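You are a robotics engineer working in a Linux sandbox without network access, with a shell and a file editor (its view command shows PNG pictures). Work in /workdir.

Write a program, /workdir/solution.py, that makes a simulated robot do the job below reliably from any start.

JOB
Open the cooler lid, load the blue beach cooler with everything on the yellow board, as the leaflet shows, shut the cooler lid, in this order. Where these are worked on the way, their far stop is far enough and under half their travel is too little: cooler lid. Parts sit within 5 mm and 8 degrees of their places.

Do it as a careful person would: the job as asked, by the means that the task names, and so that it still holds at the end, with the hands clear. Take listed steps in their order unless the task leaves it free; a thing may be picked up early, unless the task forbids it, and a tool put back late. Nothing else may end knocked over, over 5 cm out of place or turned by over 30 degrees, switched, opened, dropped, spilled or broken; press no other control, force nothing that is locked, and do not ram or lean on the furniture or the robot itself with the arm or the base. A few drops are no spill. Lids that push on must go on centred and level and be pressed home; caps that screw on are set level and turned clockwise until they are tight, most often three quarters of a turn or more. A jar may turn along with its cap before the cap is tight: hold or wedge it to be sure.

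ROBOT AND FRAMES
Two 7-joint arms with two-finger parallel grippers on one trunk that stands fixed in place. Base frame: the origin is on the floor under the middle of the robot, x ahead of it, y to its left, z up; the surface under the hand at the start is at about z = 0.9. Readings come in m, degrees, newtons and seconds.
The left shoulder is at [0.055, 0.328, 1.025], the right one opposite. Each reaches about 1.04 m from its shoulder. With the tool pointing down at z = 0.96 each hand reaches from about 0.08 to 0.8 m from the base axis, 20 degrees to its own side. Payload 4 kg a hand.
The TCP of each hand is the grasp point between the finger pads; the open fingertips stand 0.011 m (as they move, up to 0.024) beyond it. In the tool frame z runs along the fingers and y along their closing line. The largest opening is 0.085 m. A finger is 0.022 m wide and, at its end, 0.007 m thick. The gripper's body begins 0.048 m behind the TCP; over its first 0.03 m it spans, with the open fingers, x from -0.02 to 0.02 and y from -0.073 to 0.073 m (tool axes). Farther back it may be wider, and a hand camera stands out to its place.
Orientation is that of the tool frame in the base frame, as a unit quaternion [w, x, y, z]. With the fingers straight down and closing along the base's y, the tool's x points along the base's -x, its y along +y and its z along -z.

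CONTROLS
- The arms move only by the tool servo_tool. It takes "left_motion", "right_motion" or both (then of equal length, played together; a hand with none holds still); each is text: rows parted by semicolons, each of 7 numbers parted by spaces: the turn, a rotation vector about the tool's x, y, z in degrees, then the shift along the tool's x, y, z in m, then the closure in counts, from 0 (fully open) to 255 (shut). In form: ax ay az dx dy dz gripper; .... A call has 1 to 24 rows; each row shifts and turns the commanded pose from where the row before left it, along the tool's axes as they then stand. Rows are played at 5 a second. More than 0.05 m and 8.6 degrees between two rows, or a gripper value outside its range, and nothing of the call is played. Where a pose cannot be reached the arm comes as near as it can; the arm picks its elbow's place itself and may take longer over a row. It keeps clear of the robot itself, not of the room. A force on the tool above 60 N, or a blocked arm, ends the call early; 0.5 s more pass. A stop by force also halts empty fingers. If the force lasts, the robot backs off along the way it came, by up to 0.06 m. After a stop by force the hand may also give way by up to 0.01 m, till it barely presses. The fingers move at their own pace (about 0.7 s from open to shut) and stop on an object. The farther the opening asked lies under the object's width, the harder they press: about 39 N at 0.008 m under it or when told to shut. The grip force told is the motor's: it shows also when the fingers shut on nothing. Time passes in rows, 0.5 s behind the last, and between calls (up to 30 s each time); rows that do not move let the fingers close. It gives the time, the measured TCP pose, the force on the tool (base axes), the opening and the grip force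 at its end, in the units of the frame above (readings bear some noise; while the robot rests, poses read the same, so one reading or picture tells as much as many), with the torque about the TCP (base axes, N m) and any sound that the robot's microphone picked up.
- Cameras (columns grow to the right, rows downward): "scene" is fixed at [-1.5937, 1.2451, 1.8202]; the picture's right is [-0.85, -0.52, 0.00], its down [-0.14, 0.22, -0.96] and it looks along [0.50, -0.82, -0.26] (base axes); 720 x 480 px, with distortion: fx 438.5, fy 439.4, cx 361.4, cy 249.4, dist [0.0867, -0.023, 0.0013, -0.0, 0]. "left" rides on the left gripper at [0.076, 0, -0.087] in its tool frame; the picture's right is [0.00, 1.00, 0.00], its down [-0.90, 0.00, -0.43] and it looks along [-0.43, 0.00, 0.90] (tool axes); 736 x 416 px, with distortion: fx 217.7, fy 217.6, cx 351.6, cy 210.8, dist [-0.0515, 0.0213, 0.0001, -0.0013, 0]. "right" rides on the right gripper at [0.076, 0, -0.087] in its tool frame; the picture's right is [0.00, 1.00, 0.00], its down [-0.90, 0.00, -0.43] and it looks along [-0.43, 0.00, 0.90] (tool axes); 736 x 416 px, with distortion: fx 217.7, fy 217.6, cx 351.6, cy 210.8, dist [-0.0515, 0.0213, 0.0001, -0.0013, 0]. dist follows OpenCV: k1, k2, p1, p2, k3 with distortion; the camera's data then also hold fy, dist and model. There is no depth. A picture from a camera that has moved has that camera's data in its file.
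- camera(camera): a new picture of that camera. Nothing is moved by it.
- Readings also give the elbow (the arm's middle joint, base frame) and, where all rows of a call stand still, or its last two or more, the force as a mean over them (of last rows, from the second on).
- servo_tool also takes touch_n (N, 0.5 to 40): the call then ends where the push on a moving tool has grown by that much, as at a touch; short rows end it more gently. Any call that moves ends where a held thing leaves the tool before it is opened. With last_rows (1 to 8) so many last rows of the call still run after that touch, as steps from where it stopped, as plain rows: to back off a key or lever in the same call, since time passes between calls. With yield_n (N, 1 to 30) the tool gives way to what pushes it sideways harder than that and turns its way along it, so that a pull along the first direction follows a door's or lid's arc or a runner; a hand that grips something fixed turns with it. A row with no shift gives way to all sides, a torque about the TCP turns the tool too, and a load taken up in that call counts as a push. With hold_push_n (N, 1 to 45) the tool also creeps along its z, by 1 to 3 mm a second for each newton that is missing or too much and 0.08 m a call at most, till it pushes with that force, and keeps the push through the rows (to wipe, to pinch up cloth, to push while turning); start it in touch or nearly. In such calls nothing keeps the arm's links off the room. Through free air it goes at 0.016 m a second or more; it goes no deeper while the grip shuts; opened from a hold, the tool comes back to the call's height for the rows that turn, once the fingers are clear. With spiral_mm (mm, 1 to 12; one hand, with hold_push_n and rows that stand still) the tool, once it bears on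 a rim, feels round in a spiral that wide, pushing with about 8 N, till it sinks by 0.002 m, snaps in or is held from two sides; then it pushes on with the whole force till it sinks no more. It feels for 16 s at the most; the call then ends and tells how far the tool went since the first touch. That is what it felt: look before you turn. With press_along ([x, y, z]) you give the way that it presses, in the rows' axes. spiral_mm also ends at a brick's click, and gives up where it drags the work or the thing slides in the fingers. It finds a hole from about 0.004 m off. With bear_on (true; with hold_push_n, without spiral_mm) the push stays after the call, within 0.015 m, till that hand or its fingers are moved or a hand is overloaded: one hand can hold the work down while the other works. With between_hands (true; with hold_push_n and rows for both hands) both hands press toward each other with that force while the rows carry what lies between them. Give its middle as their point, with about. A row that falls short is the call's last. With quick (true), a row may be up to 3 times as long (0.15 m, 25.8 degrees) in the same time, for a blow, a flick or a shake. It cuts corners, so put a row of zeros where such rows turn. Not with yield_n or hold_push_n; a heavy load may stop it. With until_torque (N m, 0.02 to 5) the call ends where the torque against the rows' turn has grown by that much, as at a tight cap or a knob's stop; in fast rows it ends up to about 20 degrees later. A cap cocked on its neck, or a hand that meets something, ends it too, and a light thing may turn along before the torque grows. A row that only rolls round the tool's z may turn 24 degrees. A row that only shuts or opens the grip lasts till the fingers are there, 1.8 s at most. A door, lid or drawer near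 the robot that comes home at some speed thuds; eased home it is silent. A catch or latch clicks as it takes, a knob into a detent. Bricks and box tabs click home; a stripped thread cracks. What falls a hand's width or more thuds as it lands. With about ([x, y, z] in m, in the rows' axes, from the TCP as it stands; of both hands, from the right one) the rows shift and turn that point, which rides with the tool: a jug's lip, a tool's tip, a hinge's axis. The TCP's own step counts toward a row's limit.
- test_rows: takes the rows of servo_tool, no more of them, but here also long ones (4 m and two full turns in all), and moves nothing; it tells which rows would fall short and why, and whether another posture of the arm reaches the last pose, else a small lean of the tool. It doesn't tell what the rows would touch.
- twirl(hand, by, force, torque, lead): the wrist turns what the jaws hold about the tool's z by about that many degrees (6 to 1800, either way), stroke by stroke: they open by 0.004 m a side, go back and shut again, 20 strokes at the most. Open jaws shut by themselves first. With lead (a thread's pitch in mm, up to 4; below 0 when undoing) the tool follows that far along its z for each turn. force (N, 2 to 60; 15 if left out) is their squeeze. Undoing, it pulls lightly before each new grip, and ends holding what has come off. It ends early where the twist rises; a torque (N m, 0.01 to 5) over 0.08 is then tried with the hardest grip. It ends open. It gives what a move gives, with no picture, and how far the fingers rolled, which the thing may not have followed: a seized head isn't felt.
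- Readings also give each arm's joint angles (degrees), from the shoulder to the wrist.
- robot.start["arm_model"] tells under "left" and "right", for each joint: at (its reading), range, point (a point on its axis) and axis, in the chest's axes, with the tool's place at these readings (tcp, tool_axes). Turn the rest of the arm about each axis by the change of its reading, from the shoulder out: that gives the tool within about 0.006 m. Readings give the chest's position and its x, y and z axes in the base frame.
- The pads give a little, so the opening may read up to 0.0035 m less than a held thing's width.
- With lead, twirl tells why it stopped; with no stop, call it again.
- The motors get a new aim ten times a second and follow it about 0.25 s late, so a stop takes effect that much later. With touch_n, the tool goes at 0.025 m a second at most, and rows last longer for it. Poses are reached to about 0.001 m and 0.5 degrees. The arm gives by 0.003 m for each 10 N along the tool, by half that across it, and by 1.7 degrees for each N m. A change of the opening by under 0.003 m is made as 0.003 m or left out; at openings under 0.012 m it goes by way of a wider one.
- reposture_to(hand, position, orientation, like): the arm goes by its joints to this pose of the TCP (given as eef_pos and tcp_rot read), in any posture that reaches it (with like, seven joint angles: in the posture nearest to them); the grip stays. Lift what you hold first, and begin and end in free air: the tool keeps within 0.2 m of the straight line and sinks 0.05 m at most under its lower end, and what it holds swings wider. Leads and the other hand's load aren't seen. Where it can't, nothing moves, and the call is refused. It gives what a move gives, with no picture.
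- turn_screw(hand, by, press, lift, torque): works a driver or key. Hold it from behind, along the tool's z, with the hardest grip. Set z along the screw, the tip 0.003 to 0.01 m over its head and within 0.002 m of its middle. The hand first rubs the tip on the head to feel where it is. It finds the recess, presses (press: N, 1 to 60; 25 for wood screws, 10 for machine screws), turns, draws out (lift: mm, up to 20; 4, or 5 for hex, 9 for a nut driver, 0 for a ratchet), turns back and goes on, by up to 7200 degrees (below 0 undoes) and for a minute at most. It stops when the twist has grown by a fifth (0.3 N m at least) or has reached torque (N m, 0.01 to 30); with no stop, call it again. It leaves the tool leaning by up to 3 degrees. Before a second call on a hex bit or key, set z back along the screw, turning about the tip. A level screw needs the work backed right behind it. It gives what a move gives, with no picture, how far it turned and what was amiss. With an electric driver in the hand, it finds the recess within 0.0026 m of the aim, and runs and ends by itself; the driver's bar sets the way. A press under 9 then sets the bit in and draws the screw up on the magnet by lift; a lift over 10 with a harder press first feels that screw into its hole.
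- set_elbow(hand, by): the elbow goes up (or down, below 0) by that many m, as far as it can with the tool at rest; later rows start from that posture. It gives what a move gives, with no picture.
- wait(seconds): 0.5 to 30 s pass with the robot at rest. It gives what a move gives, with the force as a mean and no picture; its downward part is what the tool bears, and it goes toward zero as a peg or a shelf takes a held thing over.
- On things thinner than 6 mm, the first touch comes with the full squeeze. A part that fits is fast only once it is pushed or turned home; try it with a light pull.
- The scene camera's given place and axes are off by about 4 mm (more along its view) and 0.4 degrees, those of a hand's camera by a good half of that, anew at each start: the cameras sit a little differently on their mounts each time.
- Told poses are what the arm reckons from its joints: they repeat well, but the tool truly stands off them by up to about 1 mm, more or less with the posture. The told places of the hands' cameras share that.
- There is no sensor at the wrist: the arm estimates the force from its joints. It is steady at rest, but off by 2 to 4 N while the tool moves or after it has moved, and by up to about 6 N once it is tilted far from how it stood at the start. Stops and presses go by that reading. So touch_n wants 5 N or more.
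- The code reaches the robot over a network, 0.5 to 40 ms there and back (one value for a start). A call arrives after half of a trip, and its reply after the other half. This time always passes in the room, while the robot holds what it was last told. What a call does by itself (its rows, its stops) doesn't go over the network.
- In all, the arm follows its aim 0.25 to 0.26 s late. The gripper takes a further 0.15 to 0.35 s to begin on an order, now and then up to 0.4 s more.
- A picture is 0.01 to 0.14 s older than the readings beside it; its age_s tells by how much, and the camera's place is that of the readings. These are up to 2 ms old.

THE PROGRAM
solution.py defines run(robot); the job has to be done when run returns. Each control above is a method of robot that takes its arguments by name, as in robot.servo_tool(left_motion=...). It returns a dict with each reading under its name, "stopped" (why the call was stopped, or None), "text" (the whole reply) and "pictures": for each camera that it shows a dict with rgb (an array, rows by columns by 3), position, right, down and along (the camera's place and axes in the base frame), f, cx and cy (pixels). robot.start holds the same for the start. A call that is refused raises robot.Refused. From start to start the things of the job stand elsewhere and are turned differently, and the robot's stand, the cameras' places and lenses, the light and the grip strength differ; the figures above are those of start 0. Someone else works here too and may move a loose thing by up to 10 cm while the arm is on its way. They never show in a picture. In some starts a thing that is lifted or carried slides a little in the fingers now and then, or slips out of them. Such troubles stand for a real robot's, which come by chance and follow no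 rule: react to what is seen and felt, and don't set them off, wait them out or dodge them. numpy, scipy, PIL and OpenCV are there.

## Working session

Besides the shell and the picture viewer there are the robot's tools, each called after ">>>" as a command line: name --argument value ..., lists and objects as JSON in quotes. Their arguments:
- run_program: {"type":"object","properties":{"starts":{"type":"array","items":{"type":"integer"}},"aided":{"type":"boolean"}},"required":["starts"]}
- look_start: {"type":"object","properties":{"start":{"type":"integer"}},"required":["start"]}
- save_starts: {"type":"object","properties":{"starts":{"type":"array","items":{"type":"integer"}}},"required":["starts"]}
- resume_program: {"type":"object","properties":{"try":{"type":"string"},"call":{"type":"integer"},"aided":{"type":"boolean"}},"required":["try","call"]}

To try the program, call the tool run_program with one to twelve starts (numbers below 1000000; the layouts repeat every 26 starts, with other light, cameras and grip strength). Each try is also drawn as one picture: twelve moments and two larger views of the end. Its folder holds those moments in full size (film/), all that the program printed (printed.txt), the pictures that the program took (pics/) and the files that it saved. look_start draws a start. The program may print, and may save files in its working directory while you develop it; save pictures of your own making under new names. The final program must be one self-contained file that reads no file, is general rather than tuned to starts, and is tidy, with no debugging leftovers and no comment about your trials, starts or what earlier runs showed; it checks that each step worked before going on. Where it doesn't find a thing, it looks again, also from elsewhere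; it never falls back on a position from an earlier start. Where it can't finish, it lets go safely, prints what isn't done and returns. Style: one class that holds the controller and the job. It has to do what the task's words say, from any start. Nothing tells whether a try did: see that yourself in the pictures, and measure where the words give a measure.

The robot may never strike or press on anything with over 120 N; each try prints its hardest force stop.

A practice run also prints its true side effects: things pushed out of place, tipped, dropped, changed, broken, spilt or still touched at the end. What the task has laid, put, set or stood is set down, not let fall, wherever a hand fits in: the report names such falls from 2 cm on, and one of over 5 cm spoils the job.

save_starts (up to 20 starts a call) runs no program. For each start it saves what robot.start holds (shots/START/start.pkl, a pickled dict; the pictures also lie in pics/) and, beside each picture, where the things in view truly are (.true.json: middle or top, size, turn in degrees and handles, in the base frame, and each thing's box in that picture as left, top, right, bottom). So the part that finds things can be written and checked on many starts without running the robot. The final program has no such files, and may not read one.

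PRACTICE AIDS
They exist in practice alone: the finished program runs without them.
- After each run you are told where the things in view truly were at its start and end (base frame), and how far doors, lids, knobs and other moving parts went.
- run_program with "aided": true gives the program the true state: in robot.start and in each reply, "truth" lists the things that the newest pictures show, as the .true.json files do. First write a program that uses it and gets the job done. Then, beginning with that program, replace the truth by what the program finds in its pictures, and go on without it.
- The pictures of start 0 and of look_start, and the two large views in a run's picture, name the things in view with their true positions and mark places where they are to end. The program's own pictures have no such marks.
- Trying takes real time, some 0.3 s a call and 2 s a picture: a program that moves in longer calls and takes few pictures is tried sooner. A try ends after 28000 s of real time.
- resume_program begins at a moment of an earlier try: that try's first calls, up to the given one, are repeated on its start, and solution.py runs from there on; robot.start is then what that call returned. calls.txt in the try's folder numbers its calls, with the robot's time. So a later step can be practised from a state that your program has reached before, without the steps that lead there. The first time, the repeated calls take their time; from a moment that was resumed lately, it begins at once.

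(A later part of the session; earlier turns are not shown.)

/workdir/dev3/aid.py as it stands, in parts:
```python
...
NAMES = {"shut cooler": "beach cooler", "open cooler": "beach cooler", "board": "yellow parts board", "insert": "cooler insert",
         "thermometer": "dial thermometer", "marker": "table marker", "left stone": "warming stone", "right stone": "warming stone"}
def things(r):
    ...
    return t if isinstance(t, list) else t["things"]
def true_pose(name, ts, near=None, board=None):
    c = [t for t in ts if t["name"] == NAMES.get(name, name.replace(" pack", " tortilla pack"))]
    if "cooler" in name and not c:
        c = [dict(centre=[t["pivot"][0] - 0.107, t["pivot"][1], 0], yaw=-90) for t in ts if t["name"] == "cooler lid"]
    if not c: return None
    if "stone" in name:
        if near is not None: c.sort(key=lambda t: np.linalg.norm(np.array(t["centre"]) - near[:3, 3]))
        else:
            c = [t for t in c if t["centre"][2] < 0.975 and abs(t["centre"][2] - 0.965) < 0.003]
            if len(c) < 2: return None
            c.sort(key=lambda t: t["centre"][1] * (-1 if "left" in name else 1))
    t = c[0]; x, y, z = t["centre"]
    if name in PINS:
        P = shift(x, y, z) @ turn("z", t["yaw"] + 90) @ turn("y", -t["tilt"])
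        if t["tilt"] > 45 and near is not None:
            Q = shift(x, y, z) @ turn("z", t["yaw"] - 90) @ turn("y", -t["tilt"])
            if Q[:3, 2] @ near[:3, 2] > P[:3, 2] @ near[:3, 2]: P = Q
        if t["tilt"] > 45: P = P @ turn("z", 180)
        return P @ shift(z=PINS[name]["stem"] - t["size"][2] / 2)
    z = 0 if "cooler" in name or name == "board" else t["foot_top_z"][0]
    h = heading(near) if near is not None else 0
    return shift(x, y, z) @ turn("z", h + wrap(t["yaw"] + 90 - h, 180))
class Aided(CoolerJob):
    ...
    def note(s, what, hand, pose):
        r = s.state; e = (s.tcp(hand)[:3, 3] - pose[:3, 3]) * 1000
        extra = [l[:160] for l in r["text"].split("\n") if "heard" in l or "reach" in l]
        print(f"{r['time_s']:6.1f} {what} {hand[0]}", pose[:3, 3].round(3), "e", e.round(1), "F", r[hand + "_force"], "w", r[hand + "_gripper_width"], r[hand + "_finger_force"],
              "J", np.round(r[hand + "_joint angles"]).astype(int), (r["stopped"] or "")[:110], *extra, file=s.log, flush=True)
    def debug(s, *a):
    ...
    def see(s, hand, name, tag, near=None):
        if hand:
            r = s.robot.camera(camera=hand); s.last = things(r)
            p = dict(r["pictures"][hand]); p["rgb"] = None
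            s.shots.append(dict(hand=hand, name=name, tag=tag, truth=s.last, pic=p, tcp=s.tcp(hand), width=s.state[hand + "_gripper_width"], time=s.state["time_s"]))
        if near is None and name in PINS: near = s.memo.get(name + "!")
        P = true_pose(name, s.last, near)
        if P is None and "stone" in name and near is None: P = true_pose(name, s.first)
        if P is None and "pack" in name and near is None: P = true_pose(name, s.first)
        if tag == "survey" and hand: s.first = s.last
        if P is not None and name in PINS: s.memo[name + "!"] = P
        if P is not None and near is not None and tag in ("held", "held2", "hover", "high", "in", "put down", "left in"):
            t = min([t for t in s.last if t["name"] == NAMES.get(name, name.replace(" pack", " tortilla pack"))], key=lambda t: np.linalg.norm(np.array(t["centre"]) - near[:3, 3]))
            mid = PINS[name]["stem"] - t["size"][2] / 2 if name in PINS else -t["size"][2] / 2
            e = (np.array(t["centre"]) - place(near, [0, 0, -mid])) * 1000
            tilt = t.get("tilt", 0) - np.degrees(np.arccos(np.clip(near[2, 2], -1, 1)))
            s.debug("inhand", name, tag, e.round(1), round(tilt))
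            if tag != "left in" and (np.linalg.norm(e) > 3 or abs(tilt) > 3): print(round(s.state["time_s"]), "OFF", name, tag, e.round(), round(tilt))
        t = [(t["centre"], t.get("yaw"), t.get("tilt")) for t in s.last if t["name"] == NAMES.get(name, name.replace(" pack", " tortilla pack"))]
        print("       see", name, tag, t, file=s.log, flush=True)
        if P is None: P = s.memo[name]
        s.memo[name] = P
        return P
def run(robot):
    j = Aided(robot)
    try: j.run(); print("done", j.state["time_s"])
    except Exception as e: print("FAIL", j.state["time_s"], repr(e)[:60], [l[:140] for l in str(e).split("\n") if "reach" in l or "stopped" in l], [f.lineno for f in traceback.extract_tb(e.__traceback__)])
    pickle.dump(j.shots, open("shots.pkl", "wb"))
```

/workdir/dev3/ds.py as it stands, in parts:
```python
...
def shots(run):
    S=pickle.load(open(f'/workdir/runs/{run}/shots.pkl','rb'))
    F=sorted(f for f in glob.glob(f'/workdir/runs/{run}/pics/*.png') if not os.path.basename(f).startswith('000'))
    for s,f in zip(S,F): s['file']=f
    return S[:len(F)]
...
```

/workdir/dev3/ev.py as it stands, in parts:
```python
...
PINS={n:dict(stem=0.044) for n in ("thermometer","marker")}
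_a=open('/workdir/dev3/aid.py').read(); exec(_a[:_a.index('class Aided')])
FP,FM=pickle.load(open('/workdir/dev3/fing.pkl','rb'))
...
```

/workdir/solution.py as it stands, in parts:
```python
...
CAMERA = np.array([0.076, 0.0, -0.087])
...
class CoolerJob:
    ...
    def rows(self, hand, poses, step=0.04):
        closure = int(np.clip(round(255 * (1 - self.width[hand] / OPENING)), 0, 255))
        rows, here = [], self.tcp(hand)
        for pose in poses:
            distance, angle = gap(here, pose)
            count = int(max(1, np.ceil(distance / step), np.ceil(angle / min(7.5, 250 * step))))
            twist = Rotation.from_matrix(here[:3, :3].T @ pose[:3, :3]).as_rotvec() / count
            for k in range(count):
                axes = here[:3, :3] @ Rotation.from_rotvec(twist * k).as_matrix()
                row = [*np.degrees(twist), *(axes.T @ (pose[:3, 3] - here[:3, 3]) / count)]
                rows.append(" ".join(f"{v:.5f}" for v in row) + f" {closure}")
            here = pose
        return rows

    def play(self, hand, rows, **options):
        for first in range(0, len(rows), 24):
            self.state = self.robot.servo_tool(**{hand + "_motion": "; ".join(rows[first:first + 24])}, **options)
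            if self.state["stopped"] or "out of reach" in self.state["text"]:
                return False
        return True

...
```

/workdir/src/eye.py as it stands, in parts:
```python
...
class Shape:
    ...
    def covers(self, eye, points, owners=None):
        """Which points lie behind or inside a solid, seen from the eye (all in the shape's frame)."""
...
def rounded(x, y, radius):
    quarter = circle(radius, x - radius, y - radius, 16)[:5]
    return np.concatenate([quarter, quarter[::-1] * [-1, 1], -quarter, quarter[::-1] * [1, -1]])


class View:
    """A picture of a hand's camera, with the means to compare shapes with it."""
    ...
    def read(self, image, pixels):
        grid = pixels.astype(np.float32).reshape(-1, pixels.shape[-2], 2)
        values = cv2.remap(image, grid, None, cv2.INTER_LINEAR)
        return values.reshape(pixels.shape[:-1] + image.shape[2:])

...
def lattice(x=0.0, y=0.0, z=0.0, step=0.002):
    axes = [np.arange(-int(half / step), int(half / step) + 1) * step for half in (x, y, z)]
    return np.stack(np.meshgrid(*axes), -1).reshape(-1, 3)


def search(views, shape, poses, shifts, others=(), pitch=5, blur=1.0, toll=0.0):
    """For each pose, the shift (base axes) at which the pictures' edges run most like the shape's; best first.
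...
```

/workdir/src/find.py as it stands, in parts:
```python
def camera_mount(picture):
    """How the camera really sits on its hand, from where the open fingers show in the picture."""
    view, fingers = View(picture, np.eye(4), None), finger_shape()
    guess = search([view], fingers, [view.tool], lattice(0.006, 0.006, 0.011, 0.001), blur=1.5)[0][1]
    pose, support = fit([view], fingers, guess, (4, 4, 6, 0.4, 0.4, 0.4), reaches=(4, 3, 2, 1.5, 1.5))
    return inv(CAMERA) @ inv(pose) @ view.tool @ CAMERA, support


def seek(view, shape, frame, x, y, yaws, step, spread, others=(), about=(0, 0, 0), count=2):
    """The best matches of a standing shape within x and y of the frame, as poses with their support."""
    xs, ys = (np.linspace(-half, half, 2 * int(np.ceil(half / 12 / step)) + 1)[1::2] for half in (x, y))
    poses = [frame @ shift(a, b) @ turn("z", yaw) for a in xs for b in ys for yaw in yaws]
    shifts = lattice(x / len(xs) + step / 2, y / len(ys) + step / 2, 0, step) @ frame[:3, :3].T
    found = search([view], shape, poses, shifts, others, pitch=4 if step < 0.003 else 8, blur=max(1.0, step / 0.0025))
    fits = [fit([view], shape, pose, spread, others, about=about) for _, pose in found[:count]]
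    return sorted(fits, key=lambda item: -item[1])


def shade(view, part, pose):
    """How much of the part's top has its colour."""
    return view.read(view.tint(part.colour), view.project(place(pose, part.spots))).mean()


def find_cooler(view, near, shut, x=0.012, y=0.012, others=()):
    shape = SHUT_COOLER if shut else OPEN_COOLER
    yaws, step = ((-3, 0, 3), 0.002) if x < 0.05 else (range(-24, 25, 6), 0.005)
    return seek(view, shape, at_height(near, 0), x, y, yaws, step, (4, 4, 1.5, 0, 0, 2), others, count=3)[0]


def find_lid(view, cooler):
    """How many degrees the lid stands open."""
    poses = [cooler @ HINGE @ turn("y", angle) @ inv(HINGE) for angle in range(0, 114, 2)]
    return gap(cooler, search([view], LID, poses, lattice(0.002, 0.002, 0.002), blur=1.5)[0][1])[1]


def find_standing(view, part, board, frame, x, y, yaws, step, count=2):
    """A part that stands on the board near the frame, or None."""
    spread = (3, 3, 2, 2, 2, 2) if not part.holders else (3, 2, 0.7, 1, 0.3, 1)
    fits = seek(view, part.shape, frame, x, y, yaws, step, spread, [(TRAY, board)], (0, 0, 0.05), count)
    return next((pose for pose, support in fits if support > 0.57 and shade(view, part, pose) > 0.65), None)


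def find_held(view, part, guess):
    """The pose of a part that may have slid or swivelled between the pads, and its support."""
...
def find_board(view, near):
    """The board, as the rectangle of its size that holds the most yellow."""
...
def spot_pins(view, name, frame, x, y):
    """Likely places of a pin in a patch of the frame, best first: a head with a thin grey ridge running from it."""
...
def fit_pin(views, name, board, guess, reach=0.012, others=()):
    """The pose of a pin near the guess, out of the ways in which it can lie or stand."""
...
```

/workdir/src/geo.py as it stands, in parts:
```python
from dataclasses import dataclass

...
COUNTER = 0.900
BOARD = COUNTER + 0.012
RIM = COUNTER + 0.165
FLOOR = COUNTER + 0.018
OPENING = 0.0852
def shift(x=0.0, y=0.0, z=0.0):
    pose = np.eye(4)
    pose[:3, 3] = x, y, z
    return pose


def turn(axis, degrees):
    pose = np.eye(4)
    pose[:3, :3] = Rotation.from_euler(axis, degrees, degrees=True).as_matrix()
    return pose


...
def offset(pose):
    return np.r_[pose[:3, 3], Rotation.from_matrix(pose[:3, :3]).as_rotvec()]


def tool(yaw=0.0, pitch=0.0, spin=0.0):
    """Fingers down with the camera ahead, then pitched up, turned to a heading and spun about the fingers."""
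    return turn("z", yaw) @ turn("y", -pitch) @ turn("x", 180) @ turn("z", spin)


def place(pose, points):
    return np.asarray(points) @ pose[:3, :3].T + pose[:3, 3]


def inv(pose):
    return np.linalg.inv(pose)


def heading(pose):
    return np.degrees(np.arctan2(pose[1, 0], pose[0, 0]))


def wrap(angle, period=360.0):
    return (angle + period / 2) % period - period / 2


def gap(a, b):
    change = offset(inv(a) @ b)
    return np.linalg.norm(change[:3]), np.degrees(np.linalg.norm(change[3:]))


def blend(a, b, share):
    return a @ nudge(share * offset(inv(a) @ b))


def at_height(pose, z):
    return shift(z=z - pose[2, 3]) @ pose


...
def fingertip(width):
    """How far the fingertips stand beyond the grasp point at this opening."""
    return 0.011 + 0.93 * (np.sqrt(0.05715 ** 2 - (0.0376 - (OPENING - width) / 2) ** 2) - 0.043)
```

```bash
cd /workdir && cat > src/job.py <<'E'


SIDE = {"left": 1, "right": -1}
SAFE = RIM + 0.075
PINCH = 0.016


class Trouble(Exception):
    """A step went wrong; the hand backs off and the step is tried anew."""


class CoolerJob:
    def __init__(self, robot):
        self.robot, self.state = robot, robot.start
        self.mounts = {hand: camera_mount(robot.start["pictures"][hand]) for hand in SIDE}
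        self.hand, self.width = "right", OPENING
        self.cooler = self.board = self.overview = self.way_back = None
        self.nest = shift(z=FLOOR)
        self.loaded, self.latched, self.failures = [], False, 0

    # ---- Controller: one hand works at a time, the other waits aside.

    def reading(self, name):
        return self.state[f"{self.hand}_{name}"]

    def tcp(self):
        w, x, y, z = self.reading("tcp_rot")
        pose = shift(*self.reading("eef_pos"))
        pose[:3, :3] = Rotation.from_quat([x, y, z, w]).as_matrix()
        return pose

    def play(self, poses, step=0.04, **options):
        """Runs straight from pose to pose; tells whether the way was gone to its end."""
        closure = int(np.clip(round(255 * (1 - self.width / OPENING)), 0, 255))
        rows, here = [], self.tcp()
        for pose in poses:
            distance, angle = gap(here, pose)
            count = int(max(1, np.ceil(distance / step), np.ceil(angle / min(7.5, 250 * step))))
            change = offset(inv(here) @ pose) / count
            for done in range(count):
                row = np.r_[np.degrees(change[3:]), Rotation.from_rotvec(-done * change[3:]).apply(change[:3])]
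                rows.append(" ".join(f"{value:.5f}" for value in row) + f" {closure}")
            here = pose
        for first in range(0, len(rows), 24):
            self.state = self.robot.servo_tool(**{f"{self.hand}_motion": "; ".join(rows[first:first + 24])}, **options)
            if "left the tool" in self.state["text"] and self.way_back:
                raise Trouble("the part slipped out of the fingers")
            if self.state["stopped"] or "out of reach" in self.state["text"]:
                return False
        return True

    def move(self, *poses, step=0.04):
        done = self.play(poses, step)
        distance, angle = gap(self.tcp(), poses[-1])
        if not done or distance > 0.006 or angle > 3:
            raise Trouble(f"the {self.hand} hand did not get where it was sent")

    def feel(self, pose, force=6, step=0.005):
        """Creeps to a pose until something is touched twice; gives the distance that is left."""
        for _ in range(2):
            if self.play([pose], step, touch_n=force):
                break
        return gap(self.tcp(), pose)[0]

    def grip(self, width):
        self.width = width
        self.play([self.tcp()])
        return self.reading("gripper_width")

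    def look(self):
        self.state = self.robot.camera(camera=self.hand)
        picture, opening = self.state["pictures"][self.hand], self.reading("gripper_width")
        if self.mounts[self.hand][1] < 0.8 and opening > 0.084:
            self.mounts[self.hand] = max(self.mounts[self.hand], camera_mount(picture), key=lambda item: item[1])
        return View(picture, self.mounts[self.hand][0], opening)

    def wrist(self, pose, hand=None):
        """Where the wrist stands from the shoulder."""
        return pose[:3, 3] - 0.309 * pose[:3, 2] - [0.06, 0.33 * SIDE[hand or self.hand], 1.025]

    def stretch(self, pose, hand=None):
        return np.linalg.norm(self.wrist(pose, hand))

    def azimuth(self, pose):
        x, y, _ = self.wrist(pose)
        return np.degrees(np.arctan2(y, x))

    def roll(self, pose):
        """Roughly the last joint's angle."""
        return wrap(np.degrees(np.arctan2(pose[0, 1], -pose[1, 1])) - self.azimuth(pose))

    def eased(self, pose, about=None):
        """The pose, leaned about a point as little as brings it into reach."""
        pivot = shift(*(pose if about is None else about)[:3, 3])
        leaned = [pivot @ turn("y", -lean) @ inv(pivot) @ pose for lean in range(35)]
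        return next((pose for pose in leaned if self.stretch(pose) < 0.715), leaned[-1])

    def reposture(self, pose):
        x, y, z, w = Rotation.from_matrix(pose[:3, :3]).as_quat()
        like = [-self.azimuth(pose), 0, 0, 85, 0, 70, self.roll(pose)]
        self.state = self.robot.reposture_to(hand=self.hand, position=pose[:3, 3].tolist(), orientation=[w, x, y, z], like=like)

    def way_round(self, here, pose):
        """A straight way on which the wrist turns in the direction that its last joint allows."""
        twist = self.roll(pose) - self.roll(here)
        shares = (0.25, 0.5, 0.75) if abs(twist) > 90 else ()
        return [blend(here @ turn("z", -twist * k), pose @ turn("z", twist * (1 - k)), k) for k in shares] + [pose]

    def swing(self, pose):
        self.move(*self.way_round(self.tcp(), pose))

    def travel(self, pose, height=SAFE):
        start, end = (self.eased(at_height(p, max(p[2, 3], height))) for p in (self.tcp(), pose))
        self.move(start, *self.way_round(start, end), pose)

    def unwind(self, pose):
        """Takes the empty hand high over the board and from there to a pose, in a plain posture."""
        self.width = OPENING
        self.travel(shift(0.35, np.clip(pose[1, 3], -0.34, 0.34), 1.27) @ shift(*-self.tcp()[:3, 3]) @ self.tcp())
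        self.reposture(pose)

    def park(self):
        self.unwind(shift(0.30, 0.52 * SIDE[self.hand], 1.30) @ tool(30 * SIDE[self.hand], 20))

    def approach(self, hand, pose):
        """Brings this hand, empty and open, to a pose."""
        if hand != self.hand:
            self.park()
            self.hand = hand
        self.width = OPENING
        joints = np.abs(self.reading("joint angles"))
        if max(joints[0], joints[2]) > 70 or joints[6] > 100:
            self.unwind(shift(0.36, 0.28 * SIDE[hand], 1.26) @ tool(0, 20))
        self.travel(pose)

    def viewpoint(self, target, distance, attitude, up=12):
        """The tool's pose at which its camera sees the target from that far, clear of the fingers."""
        sight = place(attitude @ turn("y", -up), [0, 0, distance]) + place(attitude, CAMERA[:3, 3])
        return shift(*(target - sight)) @ attitude

    def take(self, pose, width, *lift):
        """Creeps to a grasp, shuts the fingers on something of that width and lifts it along the given shifts."""
        if self.feel(pose) > 0.005:
            raise Trouble("the fingers met something on their way")
        opening = self.width
        if abs(self.grip(0.0) - width) > 0.004:
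            self.grip(opening)
            raise Trouble("the fingers did not close on the part")
        grasp = self.tcp()
        self.way_back = opening, [change @ grasp for change in reversed(lift)], grasp
        self.move(*(change @ grasp for change in lift), step=0.01)
        return grasp

    def release(self, width):
        self.way_back = None
        self.grip(width)

    def back_off(self):
        """Puts back what the hand still holds and takes it up to where it is clear of everything."""
        way_back, self.way_back, self.overview = self.way_back, None, None
        if way_back and self.grip(0.0) > 0.003:
            opening, above, grasp = way_back
            with suppress(Trouble):
                self.travel(above[0], SAFE + 0.13)
                self.move(*above, step=0.01)
                self.feel(grasp)
            self.grip(opening)
        here = self.tcp()
        self.play([self.eased(at_height(here, here[2, 3] + 0.04)), self.eased(at_height(here, max(here[2, 3] + 0.04, SAFE)))], 0.02)
        self.grip(OPENING)

    # ---- The lid

    def see_cooler(self, view, shut=False, others=()):
        """Brings the cooler's pose up to date; tells whether it was found."""
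        for reach in (0.012, 0.12):
            pose, support = find_cooler(view, self.cooler, shut, reach, reach, others)
            if support > (0.55 if shut else 0.7):
                self.cooler = pose
                return True
        return False

    def search_cooler(self):
        for x, y, pitch in ((0.36, -0.2, 45), (0.4, -0.05, 40), (0.4, -0.4, 40)):
            self.approach("right", shift(x, y, 1.27) @ tool(0, pitch))
            pose, support = find_cooler(self.look(), shift(0.65, y + 0.05), True, 0.2, 0.36)
            if support > 0.52:
                return pose
        raise Trouble("the cooler was not found")

    def lid_angle(self):
        if self.cooler is None:
            self.cooler = self.search_cooler()
        self.approach("right", self.cooler @ shift(-0.2, 0.02 * self.failures, RIM + 0.14) @ tool(0, 62))
        view = self.look()
        if not (self.see_cooler(view) or self.see_cooler(view, shut=True)):
            raise Trouble("the cooler was not found")
        return find_lid(view, self.cooler)

    def lid_hold(self, angle):
        """The tool's pose with the lid's tab between the fingers."""
        tab = HINGE @ turn("y", angle) @ shift(np.interp(angle, [45, 80], [-0.2245, -0.223]), 0, 0.013)
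        return self.cooler @ shift(*tab[:3, 3]) @ tool(0, np.interp(angle, [0, 45, 85, 108], [52, 66, 66, 56])) @ shift(z=-0.0076)

    def take_lid(self):
        angle = self.lid_angle()
        angle = 0 if angle < 5 else 108 if angle > 100 else angle
        self.move(self.lid_hold(angle) @ shift(z=-0.05))
        if angle == 0 and not self.see_cooler(self.look(), shut=True):
            raise Trouble("the lid's tab was not found")
        self.move(self.lid_hold(angle) @ shift(z=-0.03))
        if self.feel(self.lid_hold(angle)) > 0.005:
            raise Trouble("the fingers met the lid")
        self.grip(0.0779)
        if self.reading("finger_force") < 5:
            raise Trouble("the fingers did not close on the lid's tab")
        return angle

    def leave_lid(self):
        self.grip(OPENING)
        self.move(self.tcp() @ shift(z=-0.06), step=0.02)

    def open_lid(self):
        angle = self.take_lid()
        self.play([self.lid_hold(between) for between in np.r_[np.arange(angle + 3, 106, 3), 106]])
        self.leave_lid()

    def shut_lid(self):
        angle = self.take_lid()
        if self.play([self.lid_hold(between) for between in np.arange(angle - 3, 8, -3)]):
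            for between in range(min(7, int(angle)), -5, -1):
                self.play([self.lid_hold(between)])
                pressed = self.reading("force")[2] > 30
                self.latched = "click" in self.state["text"] or (pressed and self.tcp()[2, 3] < self.lid_hold(0)[2, 3] + 0.002)
                if self.latched or pressed:
                    break
        self.leave_lid()

    # ---- The insert, the stones and the packs

    def survey(self, aside=0.0):
        middle = self.cooler @ shift(-0.27, 0.07) if self.board is None else self.board
        pose = middle @ shift(-0.05, aside, 1.22) @ tool(0, 22)
        self.approach("left" if pose[1, 3] > 0.06 else "right", pose)
        self.overview = self.look()
        if self.board is None:
            board, support = find_board(self.overview, middle)
            self.board = board if support > 0.42 else None

    def locate(self, name):
        """Where a part stands: by the last overview or else by new ones, in its holder or anywhere on the board."""
        part = PARTS[name]
        for aside in (0.0, -0.15, 0.15):
            if aside or self.overview is None:
                self.survey(aside)
            if self.board is None:
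                continue
            top = self.board @ shift(z=BOARD)
            patches = [(top @ shift(y=y), 0.02, 0.006, (0,), 0.001) for y in part.holders]
            patches += [(top @ shift(y=aside), 0.1, 0.14 if name == "insert" else 0.3, range(-90, 90, 4), 0.003, 6)]
            for patch in patches:
                pose = find_standing(self.overview, part, self.board, *patch)
                if pose is not None:
                    return pose
        raise Trouble(f"the {name} was not found")

    def see_standing(self, name, near):
        upright = shift(*near[:3, 3]) @ turn("z", heading(near))
        pose = find_standing(self.look(), PARTS[name], self.board, upright, 0.012, 0.008, (-2, 0, 2), 0.001)
        if pose is None:
            raise Trouble(f"the {name} is no longer where it was")
        return pose

    def pick(self, name, opening):
        """Lifts a standing part above the cooler's rim; gives its pose in the tool's frame."""
        part, pose = PARTS[name], self.locate(name)
        hand = "right"
        if "pack" in name:
            ends = shift(z=0.12) @ pose @ part.hold, shift(z=0.04) @ self.seat(name) @ part.hold
            hand = min(SIDE, key=lambda side: max(self.stretch(end, side) for end in ends) + 0.03 * (side != self.hand))
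        azimuth = np.degrees(np.arctan2(pose[1, 3] - 0.33 * SIDE[hand], 0.6))
        if name == "insert" and abs(wrap(heading(pose) - azimuth)) > 90:
            pose = pose @ turn("z", 180)
        self.approach(hand, self.viewpoint(place(pose, [0, 0, 0.06]), 0.27, turn("x", 0.4 * azimuth) @ tool(0, 20)))
        pose = self.see_standing(name, pose)
        self.swing(shift(z=0.06) @ pose @ part.hold)
        pose = self.see_standing(name, pose)
        self.width = opening
        self.move(shift(z=0.035) @ pose @ part.hold)
        lift = [shift(z=0.045)]
        if name == "insert":
            far = place(pose, np.c_[rounded(0.0835, 0.1232, 0.0135), np.zeros(20)])[:, 0].max()
            clear_of_handle = min(0, self.cooler[0, 3] - 0.157 - far)
            lift = [shift(z=0.012), shift(clear_of_handle, 0, 0.012), shift(clear_of_handle, 0, 0.057)]
        held = inv(self.take(pose @ part.hold, part.width, *lift)) @ pose
        here = self.tcp()
        aside = here[1, 3] - self.cooler[1, 3]
        return held, [shift(z=0.075) @ here, shift(0, np.clip(aside, -0.25, 0.25) - aside, 0.13) @ here]

    def seat(self, name):
        return self.cooler @ (shift(z=FLOOR) if name == "insert" else self.nest) @ PARTS[name].seat

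    def contents(self):
        inside = [(PARTS[name].shape, self.cooler @ self.nest @ PARTS[name].seat) for name in self.loaded]
        return [(OPEN_COOLER, self.cooler), *inside]

    def posed(self, pose, held):
        """The tool's pose that brings the held part to this pose, leaned if that is out of reach."""
        return self.eased(pose @ inv(held), pose)

    def aim(self, name, held):
        """Measures anew where the cooler stands and how the part sits in the fingers."""
        view, part = self.look(), PARTS[name]
        pose, support = find_held(view, part, view.tool @ held)
        if support < 0.5:
            raise Trouble(f"the {name} does not sit in the fingers as it was taken")
        if not self.see_cooler(view, others=[(part.shape, pose)]):
            raise Trouble("the cooler was not found")
        return inv(view.tool) @ pose

    def lower(self, seat, held, over, inside, home):
        """Feels a part into its opening, a little aside if it strikes the edge, and on down. Heights are over the seat."""
        for x, y in ((0, 0), (2.5, 0), (-2.5, 0), (0, 2.5), (0, -2.5), (5, 0), (-5, 0)):
            aside = shift(x / 1000, y / 1000)
            self.move(self.posed(aside @ seat @ shift(z=over), held), step=0.02)
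            if self.feel(self.posed(aside @ seat @ shift(z=inside), held), step=0.003) < 0.006:
                return self.feel(aside @ seat @ shift(z=home) @ inv(held), force=7)
            self.move(self.posed(aside @ seat @ shift(z=over), held), step=0.02)
        raise Trouble("the part does not go into its place")

    def load_insert(self, name):
        held, way = self.pick(name, 0.04)
        rim = RIM - FLOOR
        self.move(*way, self.seat(name) @ shift(z=rim + 0.025) @ inv(held), step=0.03)
        held = self.aim(name, held)
        if self.lower(self.seat(name), held, rim + 0.008, rim - 0.02, -0.002) > 0.012:
            raise Trouble("the insert sticks")
        self.release(0.04)
        self.move(shift(z=0.06) @ self.tcp(), step=0.03)

    def load_stone(self, name):
        held, way = self.pick(name, 0.055)
        inward = -np.sign(PARTS[name].seat[1, 3])
        self.move(*way, self.posed(self.seat(name) @ shift(0, 0.02 * inward, 0.16), held), step=0.03)
        held = self.aim(name, held)
        way = [self.seat(name) @ shift(0, y * inward, z) for y, z in ((0.015, 0.13), (0.008, 0.1), (0.004, 0.07))]
        self.move(*(self.posed(pose, held) for pose in way), step=0.02)
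        if self.lower(self.seat(name), held, 0.047, 0.02, -0.0015) > 0.014:
            raise Trouble("the stone sticks")
        self.release(0.05)
        here = self.tcp()
        self.move(self.eased(shift(0, 0.008 * inward, 0.04) @ here), self.eased(shift(-0.06, 0.058 * inward, 0.1) @ here), step=0.02)

    def load_pack(self, name):
        held, way = self.pick(name, 0.055)
        outward = np.sign(PARTS[name].seat[1, 3])
        lean = shift(0, 0.001 * outward)
        if abs(PARTS[name].seat[1, 3]) > 0.05:
            lean = lean @ shift(z=0.0014) @ turn("x", 6 * outward)
        self.move(*way, self.posed(shift(z=0.16) @ self.seat(name) @ lean, held), step=0.03)
        held = self.aim(name, held)
        seat = self.seat(name) @ lean
        self.move(*(self.posed(shift(z=z) @ seat, held) for z in (0.12, 0.08)), step=0.02)
        if self.lower(seat, held, 0.047, 0.02, -0.0015) > 0.014:
            raise Trouble("the pack sticks")
        self.release(0.03)
        self.move(self.eased(self.tcp() @ inv(seat @ inv(held)) @ seat @ shift(z=0.035) @ inv(held)), step=0.01)
        self.move(self.eased(shift(-0.03, 0, 0.04) @ self.tcp()))

    def is_loaded(self, name):
        """Looks into the cooler: does the part sit in its place?"""
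        self.width = OPENING
        self.travel(self.eased(self.cooler @ shift(-0.065, 0, RIM + 0.11) @ tool(0, 25), self.cooler @ shift(z=RIM)))
        view, part = self.look(), PARTS[name]
        if not self.see_cooler(view):
            raise Trouble("the cooler was not found")
        others = self.contents()[:1] + self.contents()[2:]
        if name != "insert":
            others.append((part.shape, self.seat(name)))
        guess = at_height(self.cooler @ self.nest, self.cooler[2, 3] + FLOOR)
        pose, support = seek(view, PARTS["insert"].shape, guess, 0.003, 0.003, (0,), 0.001, (1.5, 1.5, 0.4, 0, 0, 0.7), others)[0]
        if support > 0.55:
            self.nest = inv(self.cooler) @ pose
        if name == "insert":
            return support > 0.6
        leans = (0,) if part.head else (-6, -3, 0, 3, 6)
        poses = [self.seat(name) @ turn("x", lean) for lean in leans]
        guess = search([view], part.shape, poses, lattice(0.003, 0.003, 0, 0.001), self.contents(), pitch=3)[0][1]
        pose, support = fit([view], part.shape, guess, (1, 1, 1, 2, 1, 1), self.contents())
        return support > (0.59 if "stone" in name else 0.5) and shade(view, part, pose) > 0.7

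    # ---- The pins: each is pinched by its stem, laid out in the board's middle and taken there by its head.

    def lying(self, name, x, y, stem):
        height = 0.0165 if name == "thermometer" else 0.0065
        return self.board @ shift(x, y, BOARD + height) @ turn("z", stem + 180) @ turn("y", 90)

    def pin_hand(self, point):
        return "left" if point[1] > self.board[1, 3] + 0.15 else "right"

    def locate_pin(self, name, near):
        """Looks over the board and the counter round it, from the place along the board where it is likeliest on."""
        lookouts = [(y, lean) for y in (-0.32, 0.0, 0.32) for lean in (0, 1)]
        best, merit = None, 0.0
        for y, lean in sorted(lookouts, key=lambda item: (abs(item[0] - near), item[1] != self.failures % 2)):
            target = place(self.board, [0, y, BOARD])
            hand = self.pin_hand(target)
            self.approach(hand, self.viewpoint(target, 0.37, turn("x", -22 * lean * np.sign(y - 0.1)) @ tool(0, 15), up=16))
            view = self.look()
            for score, guess in spot_pins(view, name, self.board, (-0.17, 0.24), (y - 0.3, y + 0.3))[:3]:
                if not SHUT_COOLER.covers(place(inv(self.cooler), view.pose[:3, 3]), place(inv(self.cooler) @ guess, [[0, 0, 0]]))[0]:
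                    pose, support = fit_pin([view], name, self.board, guess)
                    if 2 * score + support > merit:
                        best, merit = pose, 2 * score + support
            if merit > 1.9:
                break
        if merit < 1.45:
            raise Trouble(f"the {name} was not found")
        return best

    def see_pin(self, name, near, earlier=None):
        """The pin's pose by a new picture, alone or together with an earlier one."""
        view = self.look()
        if earlier is None:
            spots = spot_pins(view, name, shift(*near[:2, 3]), (-0.09, 0.09), (-0.09, 0.09))
            guesses = [near] + [guess for _, guess in spots[:1]]
            pose, support = max((fit_pin([view], name, self.board, guess) for guess in guesses), key=lambda item: item[1])
        else:
            pose, support = fit_pin([earlier, view], name, self.board, near)
            support = min(support, fit([view], PARTS[name].shape, pose, (1, 1, 1, 1, 1, 1))[1])
        if support < 0.43:
            raise Trouble(f"the {name} is no longer where it was")
        return pose, view

    def clearance(self, pose, opening):
        """Least distances of the gripper from the surfaces below and from what stands on them."""
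        tip, half = fingertip(opening), opening / 2
        outline = [(0.011, half, tip), (0.011, half + 0.007, tip), (0.011, half + 0.013, tip - 0.006),
                   (0.014, half + 0.014, tip - 0.04), (0.014, half + 0.031, tip - 0.047), (0.018, 0.066, -0.075),
                   (0.038, 0.03, -0.105), (0.045, 0.045, -0.25)]
        line = np.concatenate([np.linspace(a, b, 5) for a, b in zip(outline, outline[1:])])
        points = [line * [sx, sy, 1] for sx in (-1, 0, 1) for sy in (-1, 1)]
        points.append([[x, y, z] for x, z in ((0.088, -0.087), (0.1, -0.11), (-0.053, -0.087)) for y in (-0.02, 0.02)])
        points = place(pose, np.concatenate(points))
        x, y, z = place(inv(self.board), points).T
        floor = np.minimum(z - COUNTER, np.max([abs(x) - 0.107, abs(y) - 0.462, z - BOARD], 0))
        things = [np.max([abs(x) - 0.05, abs(abs(y) - 0.26) - 0.094, z - BOARD - 0.032], 0),
                  np.maximum(np.hypot(x, abs(y) - 0.41) - 0.009, z - BOARD - 0.032),
                  np.maximum(y + 0.464, 0.87 * (0.55 * (z - BOARD) - 0.12 - x))]
        if not self.loaded:
            things += [np.maximum(abs(abs(y) - middle) - 0.013, np.hypot(x, z - BOARD - 0.0485) - radius)
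                       for middle, radius in ((0.335, 0.0575), (0.255, 0.0575), (0.18, 0.07))]
        x, y, z = place(inv(self.cooler), points).T
        things += [np.max([abs(x) - 0.106, abs(y) - 0.146, z - RIM], 0), np.max([abs(x + 0.07) - 0.075, abs(y) - 0.16, abs(z - 1.0) - 0.03], 0)]
        return floor.min(), np.min(things)

    def pinch(self, name, pose, rest):
        """The best way to pinch a pin's stem and lay it down at rest: the tool's poses there and here."""
        def strain(grasp):
            floor, things = self.clearance(grasp, PINCH)
            return (400 * max(0, 0.0012 - floor) + 100 * max(0, 0.008 - things) + max(0, abs(self.roll(grasp)) - 140) / 40
                    + 10 * max(0, 0.36 - self.stretch(grasp)) + 30 * max(0, self.stretch(grasp) - 0.7) + max(0, grasp[2, 2] + 0.65) * 3)

        options = []
        for along, pitch, spin, depth in product((0.02, 0.014, 0.028, 0.036), (90, 75, 105, 62, 118, 135), (0, 180), (0.008, 0.006, 0.004, 0.0025)):
            hold = shift(z=-along) @ tool(0, pitch, spin) @ shift(z=depth - fingertip(0.006))
            options.append((strain(rest @ hold) - 30 * depth + abs(pitch - 90) / 300 + 8 * abs(along - 0.02), hold))
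        best = (np.inf, None, None)
        upward = np.degrees(np.arctan2(-pose[2, 1], -pose[2, 0]))
        rolls = range(0, 360, 15) if abs(pose[2, 2]) > 0.8 else upward + np.arange(-36, 37, 12)
        for cost, hold in sorted(options, key=lambda option: option[0]):
            if cost > best[0]:
                break
            for roll in rolls:
                askew = wrap(roll, 180) if name == "marker" else 0
                grasp = pose @ turn("z", roll) @ hold
                total = cost + strain(grasp) + (1 + grasp[2, 2]) / 3 + abs(askew) / 100 + max(0, abs(askew) - 58)
                if total < best[0]:
                    best = total, grasp, rest @ hold
        if best[0] > 2.5:
            raise Trouble(f"the {name} lies where the fingers cannot get at it")
        return best[1:]

    def lay_out(self, name, pose, rest):
        """Pinches a pin by its stem and lays it down again as given."""
        hand = self.pin_hand(pose[:3, 3])
        self.approach(hand, self.viewpoint(pose[:3, 3], 0.28, turn("x", 20 * SIDE[hand] * np.sign(0.12 - abs(pose[1, 3] - self.board[1, 3]) + 0.0)) @ tool(0, 15)))
        pose, view = self.see_pin(name, pose)
        self.width = PINCH
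        grasp, _ = self.pinch(name, pose, rest)
        self.swing(grasp @ shift(z=-0.165))
        self.move(grasp @ shift(z=-0.085))
        pose, _ = self.see_pin(name, pose, view)
        grasp, down = self.pinch(name, pose, rest)
        self.swing(grasp @ shift(z=-0.05))
        self.move(grasp @ shift(z=-0.03))
        out = shift(*(-0.04 * grasp[:3, 2]))
        self.take(grasp, 0.006, out)
        height = BOARD + (0.07 if self.loaded else 0.15)
        start = at_height(out @ out @ grasp, height + 0.02)
        self.move(start, *self.way_round(start, at_height(down, height + 0.02)), shift(z=0.03) @ down)
        self.feel(down, step=0.003)
        self.release(0.03)
        self.move(shift(z=0.04) @ down, step=0.02)
        self.move(shift(z=0.14) @ down)

    def secure_thermometer(self):
        """Lays the thermometer safely if it could roll off the board's front edge."""
        name = "thermometer"
        self.locate("insert")
        pose = self.locate_pin(name, -0.32)
        on_board = inv(self.board) @ pose
        x, _, z = place(on_board, [0, 0, 0.007])
        if z > BOARD + 0.011 and x + 0.105 < 0.018 * abs(on_board[1, 2]):
            self.lay_out(name, pose, self.lying(name, -0.082, -0.295, 180))

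    def load_pin(self, name):
        part, rest = PARTS[name], self.lying(name, 0, 0.085, 98)

        def at_rest(pose):
            return gap(pose, rest)[0] < 0.03 and pose[:3, 2] @ rest[:3, 2] > 0.94 and pose[:3, 0] @ rest[:3, 0] > 0.9

        pose = self.locate_pin(name, self.likely.get(name, -0.32 if name == "thermometer" else 0.32))
        self.likely[name] = place(inv(self.board), pose[:3, 3])[1]
        if not at_rest(pose):
            self.lay_out(name, pose, rest)
            self.likely[name] = 0.0
        self.approach("right", self.viewpoint(rest[:3, 3], 0.25, tool(90, 35)))
        pose, view = self.see_pin(name, rest)
        if not at_rest(pose):
            raise Trouble(f"the {name} did not stay where it was laid")
        grasp = pose @ part.hold @ shift(z=-0.02)
        self.move(shift(z=0.08) @ grasp, shift(z=0.025) @ grasp)
        pose, _ = self.see_pin(name, pose, view)
        self.width = part.width + 0.016
        self.move(shift(z=0.02) @ pose @ part.hold)
        held = inv(self.take(pose @ part.hold, part.width, shift(z=0.03))) @ pose
        held[1, 3] = 0
        beside = self.cooler @ shift(-0.17, 0, RIM + 0.1) @ tool(0, 24, 180)
        self.move(shift(z=0.19) @ self.tcp(), beside, self.seat(name) @ shift(z=0.122) @ inv(held))
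        held = self.aim(name, held)
        if self.lower(self.seat(name), held, 0.048, 0.028, 0.01) > 0.012:
            raise Trouble(f"the {name} sticks in its tube")
        self.release(part.width + 0.005)
        here = self.tcp()
        self.move(shift(z=0.04) @ here, step=0.01)
        self.move(shift(-0.03, 0, 0.1) @ here, self.cooler @ shift(-0.15, 0, RIM + 0.13) @ tool(90, 0))

    # ---- The job

    def insist(self, what, action, done, tries):
        """Repeats a step until it is seen to have worked."""
        for self.failures in range(tries):
            try:
                if self.failures and done():
                    return True
                action()
                if done():
                    return True
                print(f"{what}: not seen to have worked")
            except (Trouble, self.robot.Refused) as trouble:
                print(f"{what}: {trouble}")
                self.back_off()
        return False

    def work(self):
        """Does the steps in their order; gives those that are not done."""
        self.likely = {}
        self.hand = "left"
        self.park()
        self.hand = "right"
        if not self.insist("open the lid", self.open_lid, lambda: self.lid_angle() > 98, 4):
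            return ["open the lid", *PARTS, "shut the lid"]
        self.insist("secure the thermometer", self.secure_thermometer, lambda: True, 1)
        for name, part in PARTS.items():
            load = self.load_pin if part.head else getattr(self, "load_" + name.split()[-1])
            if not self.insist(name, lambda: load(name), lambda: self.is_loaded(name), 9 if part.head else 6):
                return [*list(PARTS)[len(self.loaded):], "shut the lid"]
            self.loaded.append(name)
        if not self.insist("shut the lid", self.shut_lid, lambda: self.latched and self.lid_angle() < 5, 4):
            return ["shut the lid"]
        return []

    def run(self):
        undone = self.work()
        with suppress(Trouble, self.robot.Refused):
            self.park()
        print("Not done: " + ", ".join(undone) if undone else "The cooler is loaded and shut.")


def run(robot):
    CoolerJob(robot).run()
E
sed -i 's/^from dataclasses import dataclass$/from contextlib import suppress\nfrom dataclasses import dataclass\nfrom itertools import product/' src/geo.py
cat > dev3/spy.py <<'E'


import pickle, traceback, sys
_AID
PINS = {n: dict(stem=0.044) for n in ("thermometer", "marker")}
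class Spy(CoolerJob):
    def __init__(s, robot):
        s.log = open("log.txt", "w"); s.shots = []; s.last = things(robot.start); s.step = ""
        super().__init__(robot)
    def say(s, *a): print(f"{s.state['time_s']:6.1f}", *a, file=s.log, flush=True)
    def play(s, poses, step=0.04, **o):
        try: return super().play(poses, step, **o)
        finally:
            r = s.state
            if len(poses):
                extra = [l[:140] for l in r["text"].split("\n") if "heard" in l or "reach" in l]
                s.say(sys._getframe(1).f_code.co_name, sys._getframe(2).f_code.co_name, s.hand[0], poses[-1][:3, 3].round(3), "e", ((s.tcp()[:3, 3] - poses[-1][:3, 3]) * 1000).round(1), "F", s.reading("force"),
                      "w", s.reading("gripper_width"), "J", np.round(s.reading("joint angles")).astype(int), (r["stopped"] or "")[:110], *extra)
    def look(s):
        v = super().look(); r = s.state; s.last = things(r); p = dict(r["pictures"][s.hand]); p["rgb"] = None
        tag = sys._getframe(1).f_code.co_name + "<" + sys._getframe(2).f_code.co_name
        s.shots.append(dict(hand=s.hand, name=s.step, tag=tag, truth=s.last, pic=p, tcp=s.tcp(), width=s.reading("gripper_width"), time=r["time_s"], cooler=s.cooler, board=s.board, nest=s.nest, loaded=list(s.loaded)))
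        s.say("  LOOK", len(s.shots) - 1, s.step, tag); return v
    def judge(s, what, name, pose, limit):
        c = [t for t in s.last if t["name"] == NAMES.get(name, name.replace(" pack", " tortilla pack"))]
        if not c: s.say("    ", what, name, pose[:3, 3].round(3)); return
        t = min(c, key=lambda t: np.linalg.norm(np.array(t["centre"]) - pose[:3, 3]))
        mid = t["size"][2] / 2 - (0.044 if name in PINS else 0)
        e = (place(pose, [0, 0, mid]) - t["centre"]) * 1000
        tilt = np.degrees(np.arccos(np.clip(pose[2, 2], -1, 1))) - t.get("tilt", 0)
        s.say("    ", what, name, t["centre"], t.get("yaw"), t.get("tilt"), "err", e.round(1), round(tilt))
        if np.linalg.norm(e) > limit or abs(tilt) > limit + 2: print(round(s.state["time_s"]), "OFF", what, name, e.round(), round(tilt))
    def see_standing(s, name, near):
        p = super().see_standing(name, near); s.judge("standing", name, p, 4.5); return p
    def see_pin(s, name, near, earlier=None):
        p, v = super().see_pin(name, near, earlier); s.judge("pin", name, p, 5 if earlier else 25); return p, v
    def locate_pin(s, name, near):
        p = super().locate_pin(name, near); s.judge("locate", name, p, 25); return p
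    def aim(s, name, held):
        h = super().aim(name, held); s.judge("held", name, s.tcp() @ h, 3.5); s.say("     slide", (offset(inv(held) @ h) / np.repeat([1e-3, np.pi / 180], 3)).round(1)); return h
    def lid_angle(s):
        a = super().lid_angle(); s.say("     lid", round(a)); return a
    def lower(s, *a):
        t = s.state["time_s"]; left = super().lower(*a); s.say("     lowered", round(left * 1000, 1), "in", round(s.state["time_s"] - t))
        if s.state["time_s"] - t > 12: print(round(t), "SLOW lower", s.step, round(s.state["time_s"] - t))
        return left
    def back_off(s):
        tb = sys.exc_info()[2]
        where = [f.name for f in traceback.extract_tb(tb)][2:] if tb else []
        print("   at", round(s.state["time_s"]), "shot", len(s.shots) - 1, ">".join(where)); s.say("TROUBLE", sys.exc_info()[1], where); super().back_off()
    def insist(s, what, *a):
        s.step = what; s.say("STEP", what); return super().insist(what, *a)
def run(robot):
    j = Spy(robot)
    try: j.run(); print(round(j.state["time_s"]))
    except Exception as e: print("CRASH", j.state["time_s"], repr(e)[:200], [(f.name, f.lineno) for f in traceback.extract_tb(e.__traceback__)])
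    pickle.dump(j.shots, open("shots.pkl", "wb"))
E
cat > build.py <<'E'
import sys
src=''.join(open(f'/workdir/src/{n}.py').read() for n in ('geo','eye','shapes','find','job'))
if len(sys.argv)>1:
    a=open('/workdir/dev3/aid.py').read(); aid=a[a.index('NAMES ='):a.index('def true_pose')]
    src+=open('/workdir/dev3/spy.py').read().replace('_AID',aid)
    for extra in sys.argv[2:]: src+=open(extra).read()
compile(src,'solution.py','exec')
open('/workdir/solution.py','w').write(src); print(len(src.split('\n')),'lines')
E
python3 build.py spy; python3 -m pyflakes solution.py 2>/dev/null | head
```

```text
1208 lines
```

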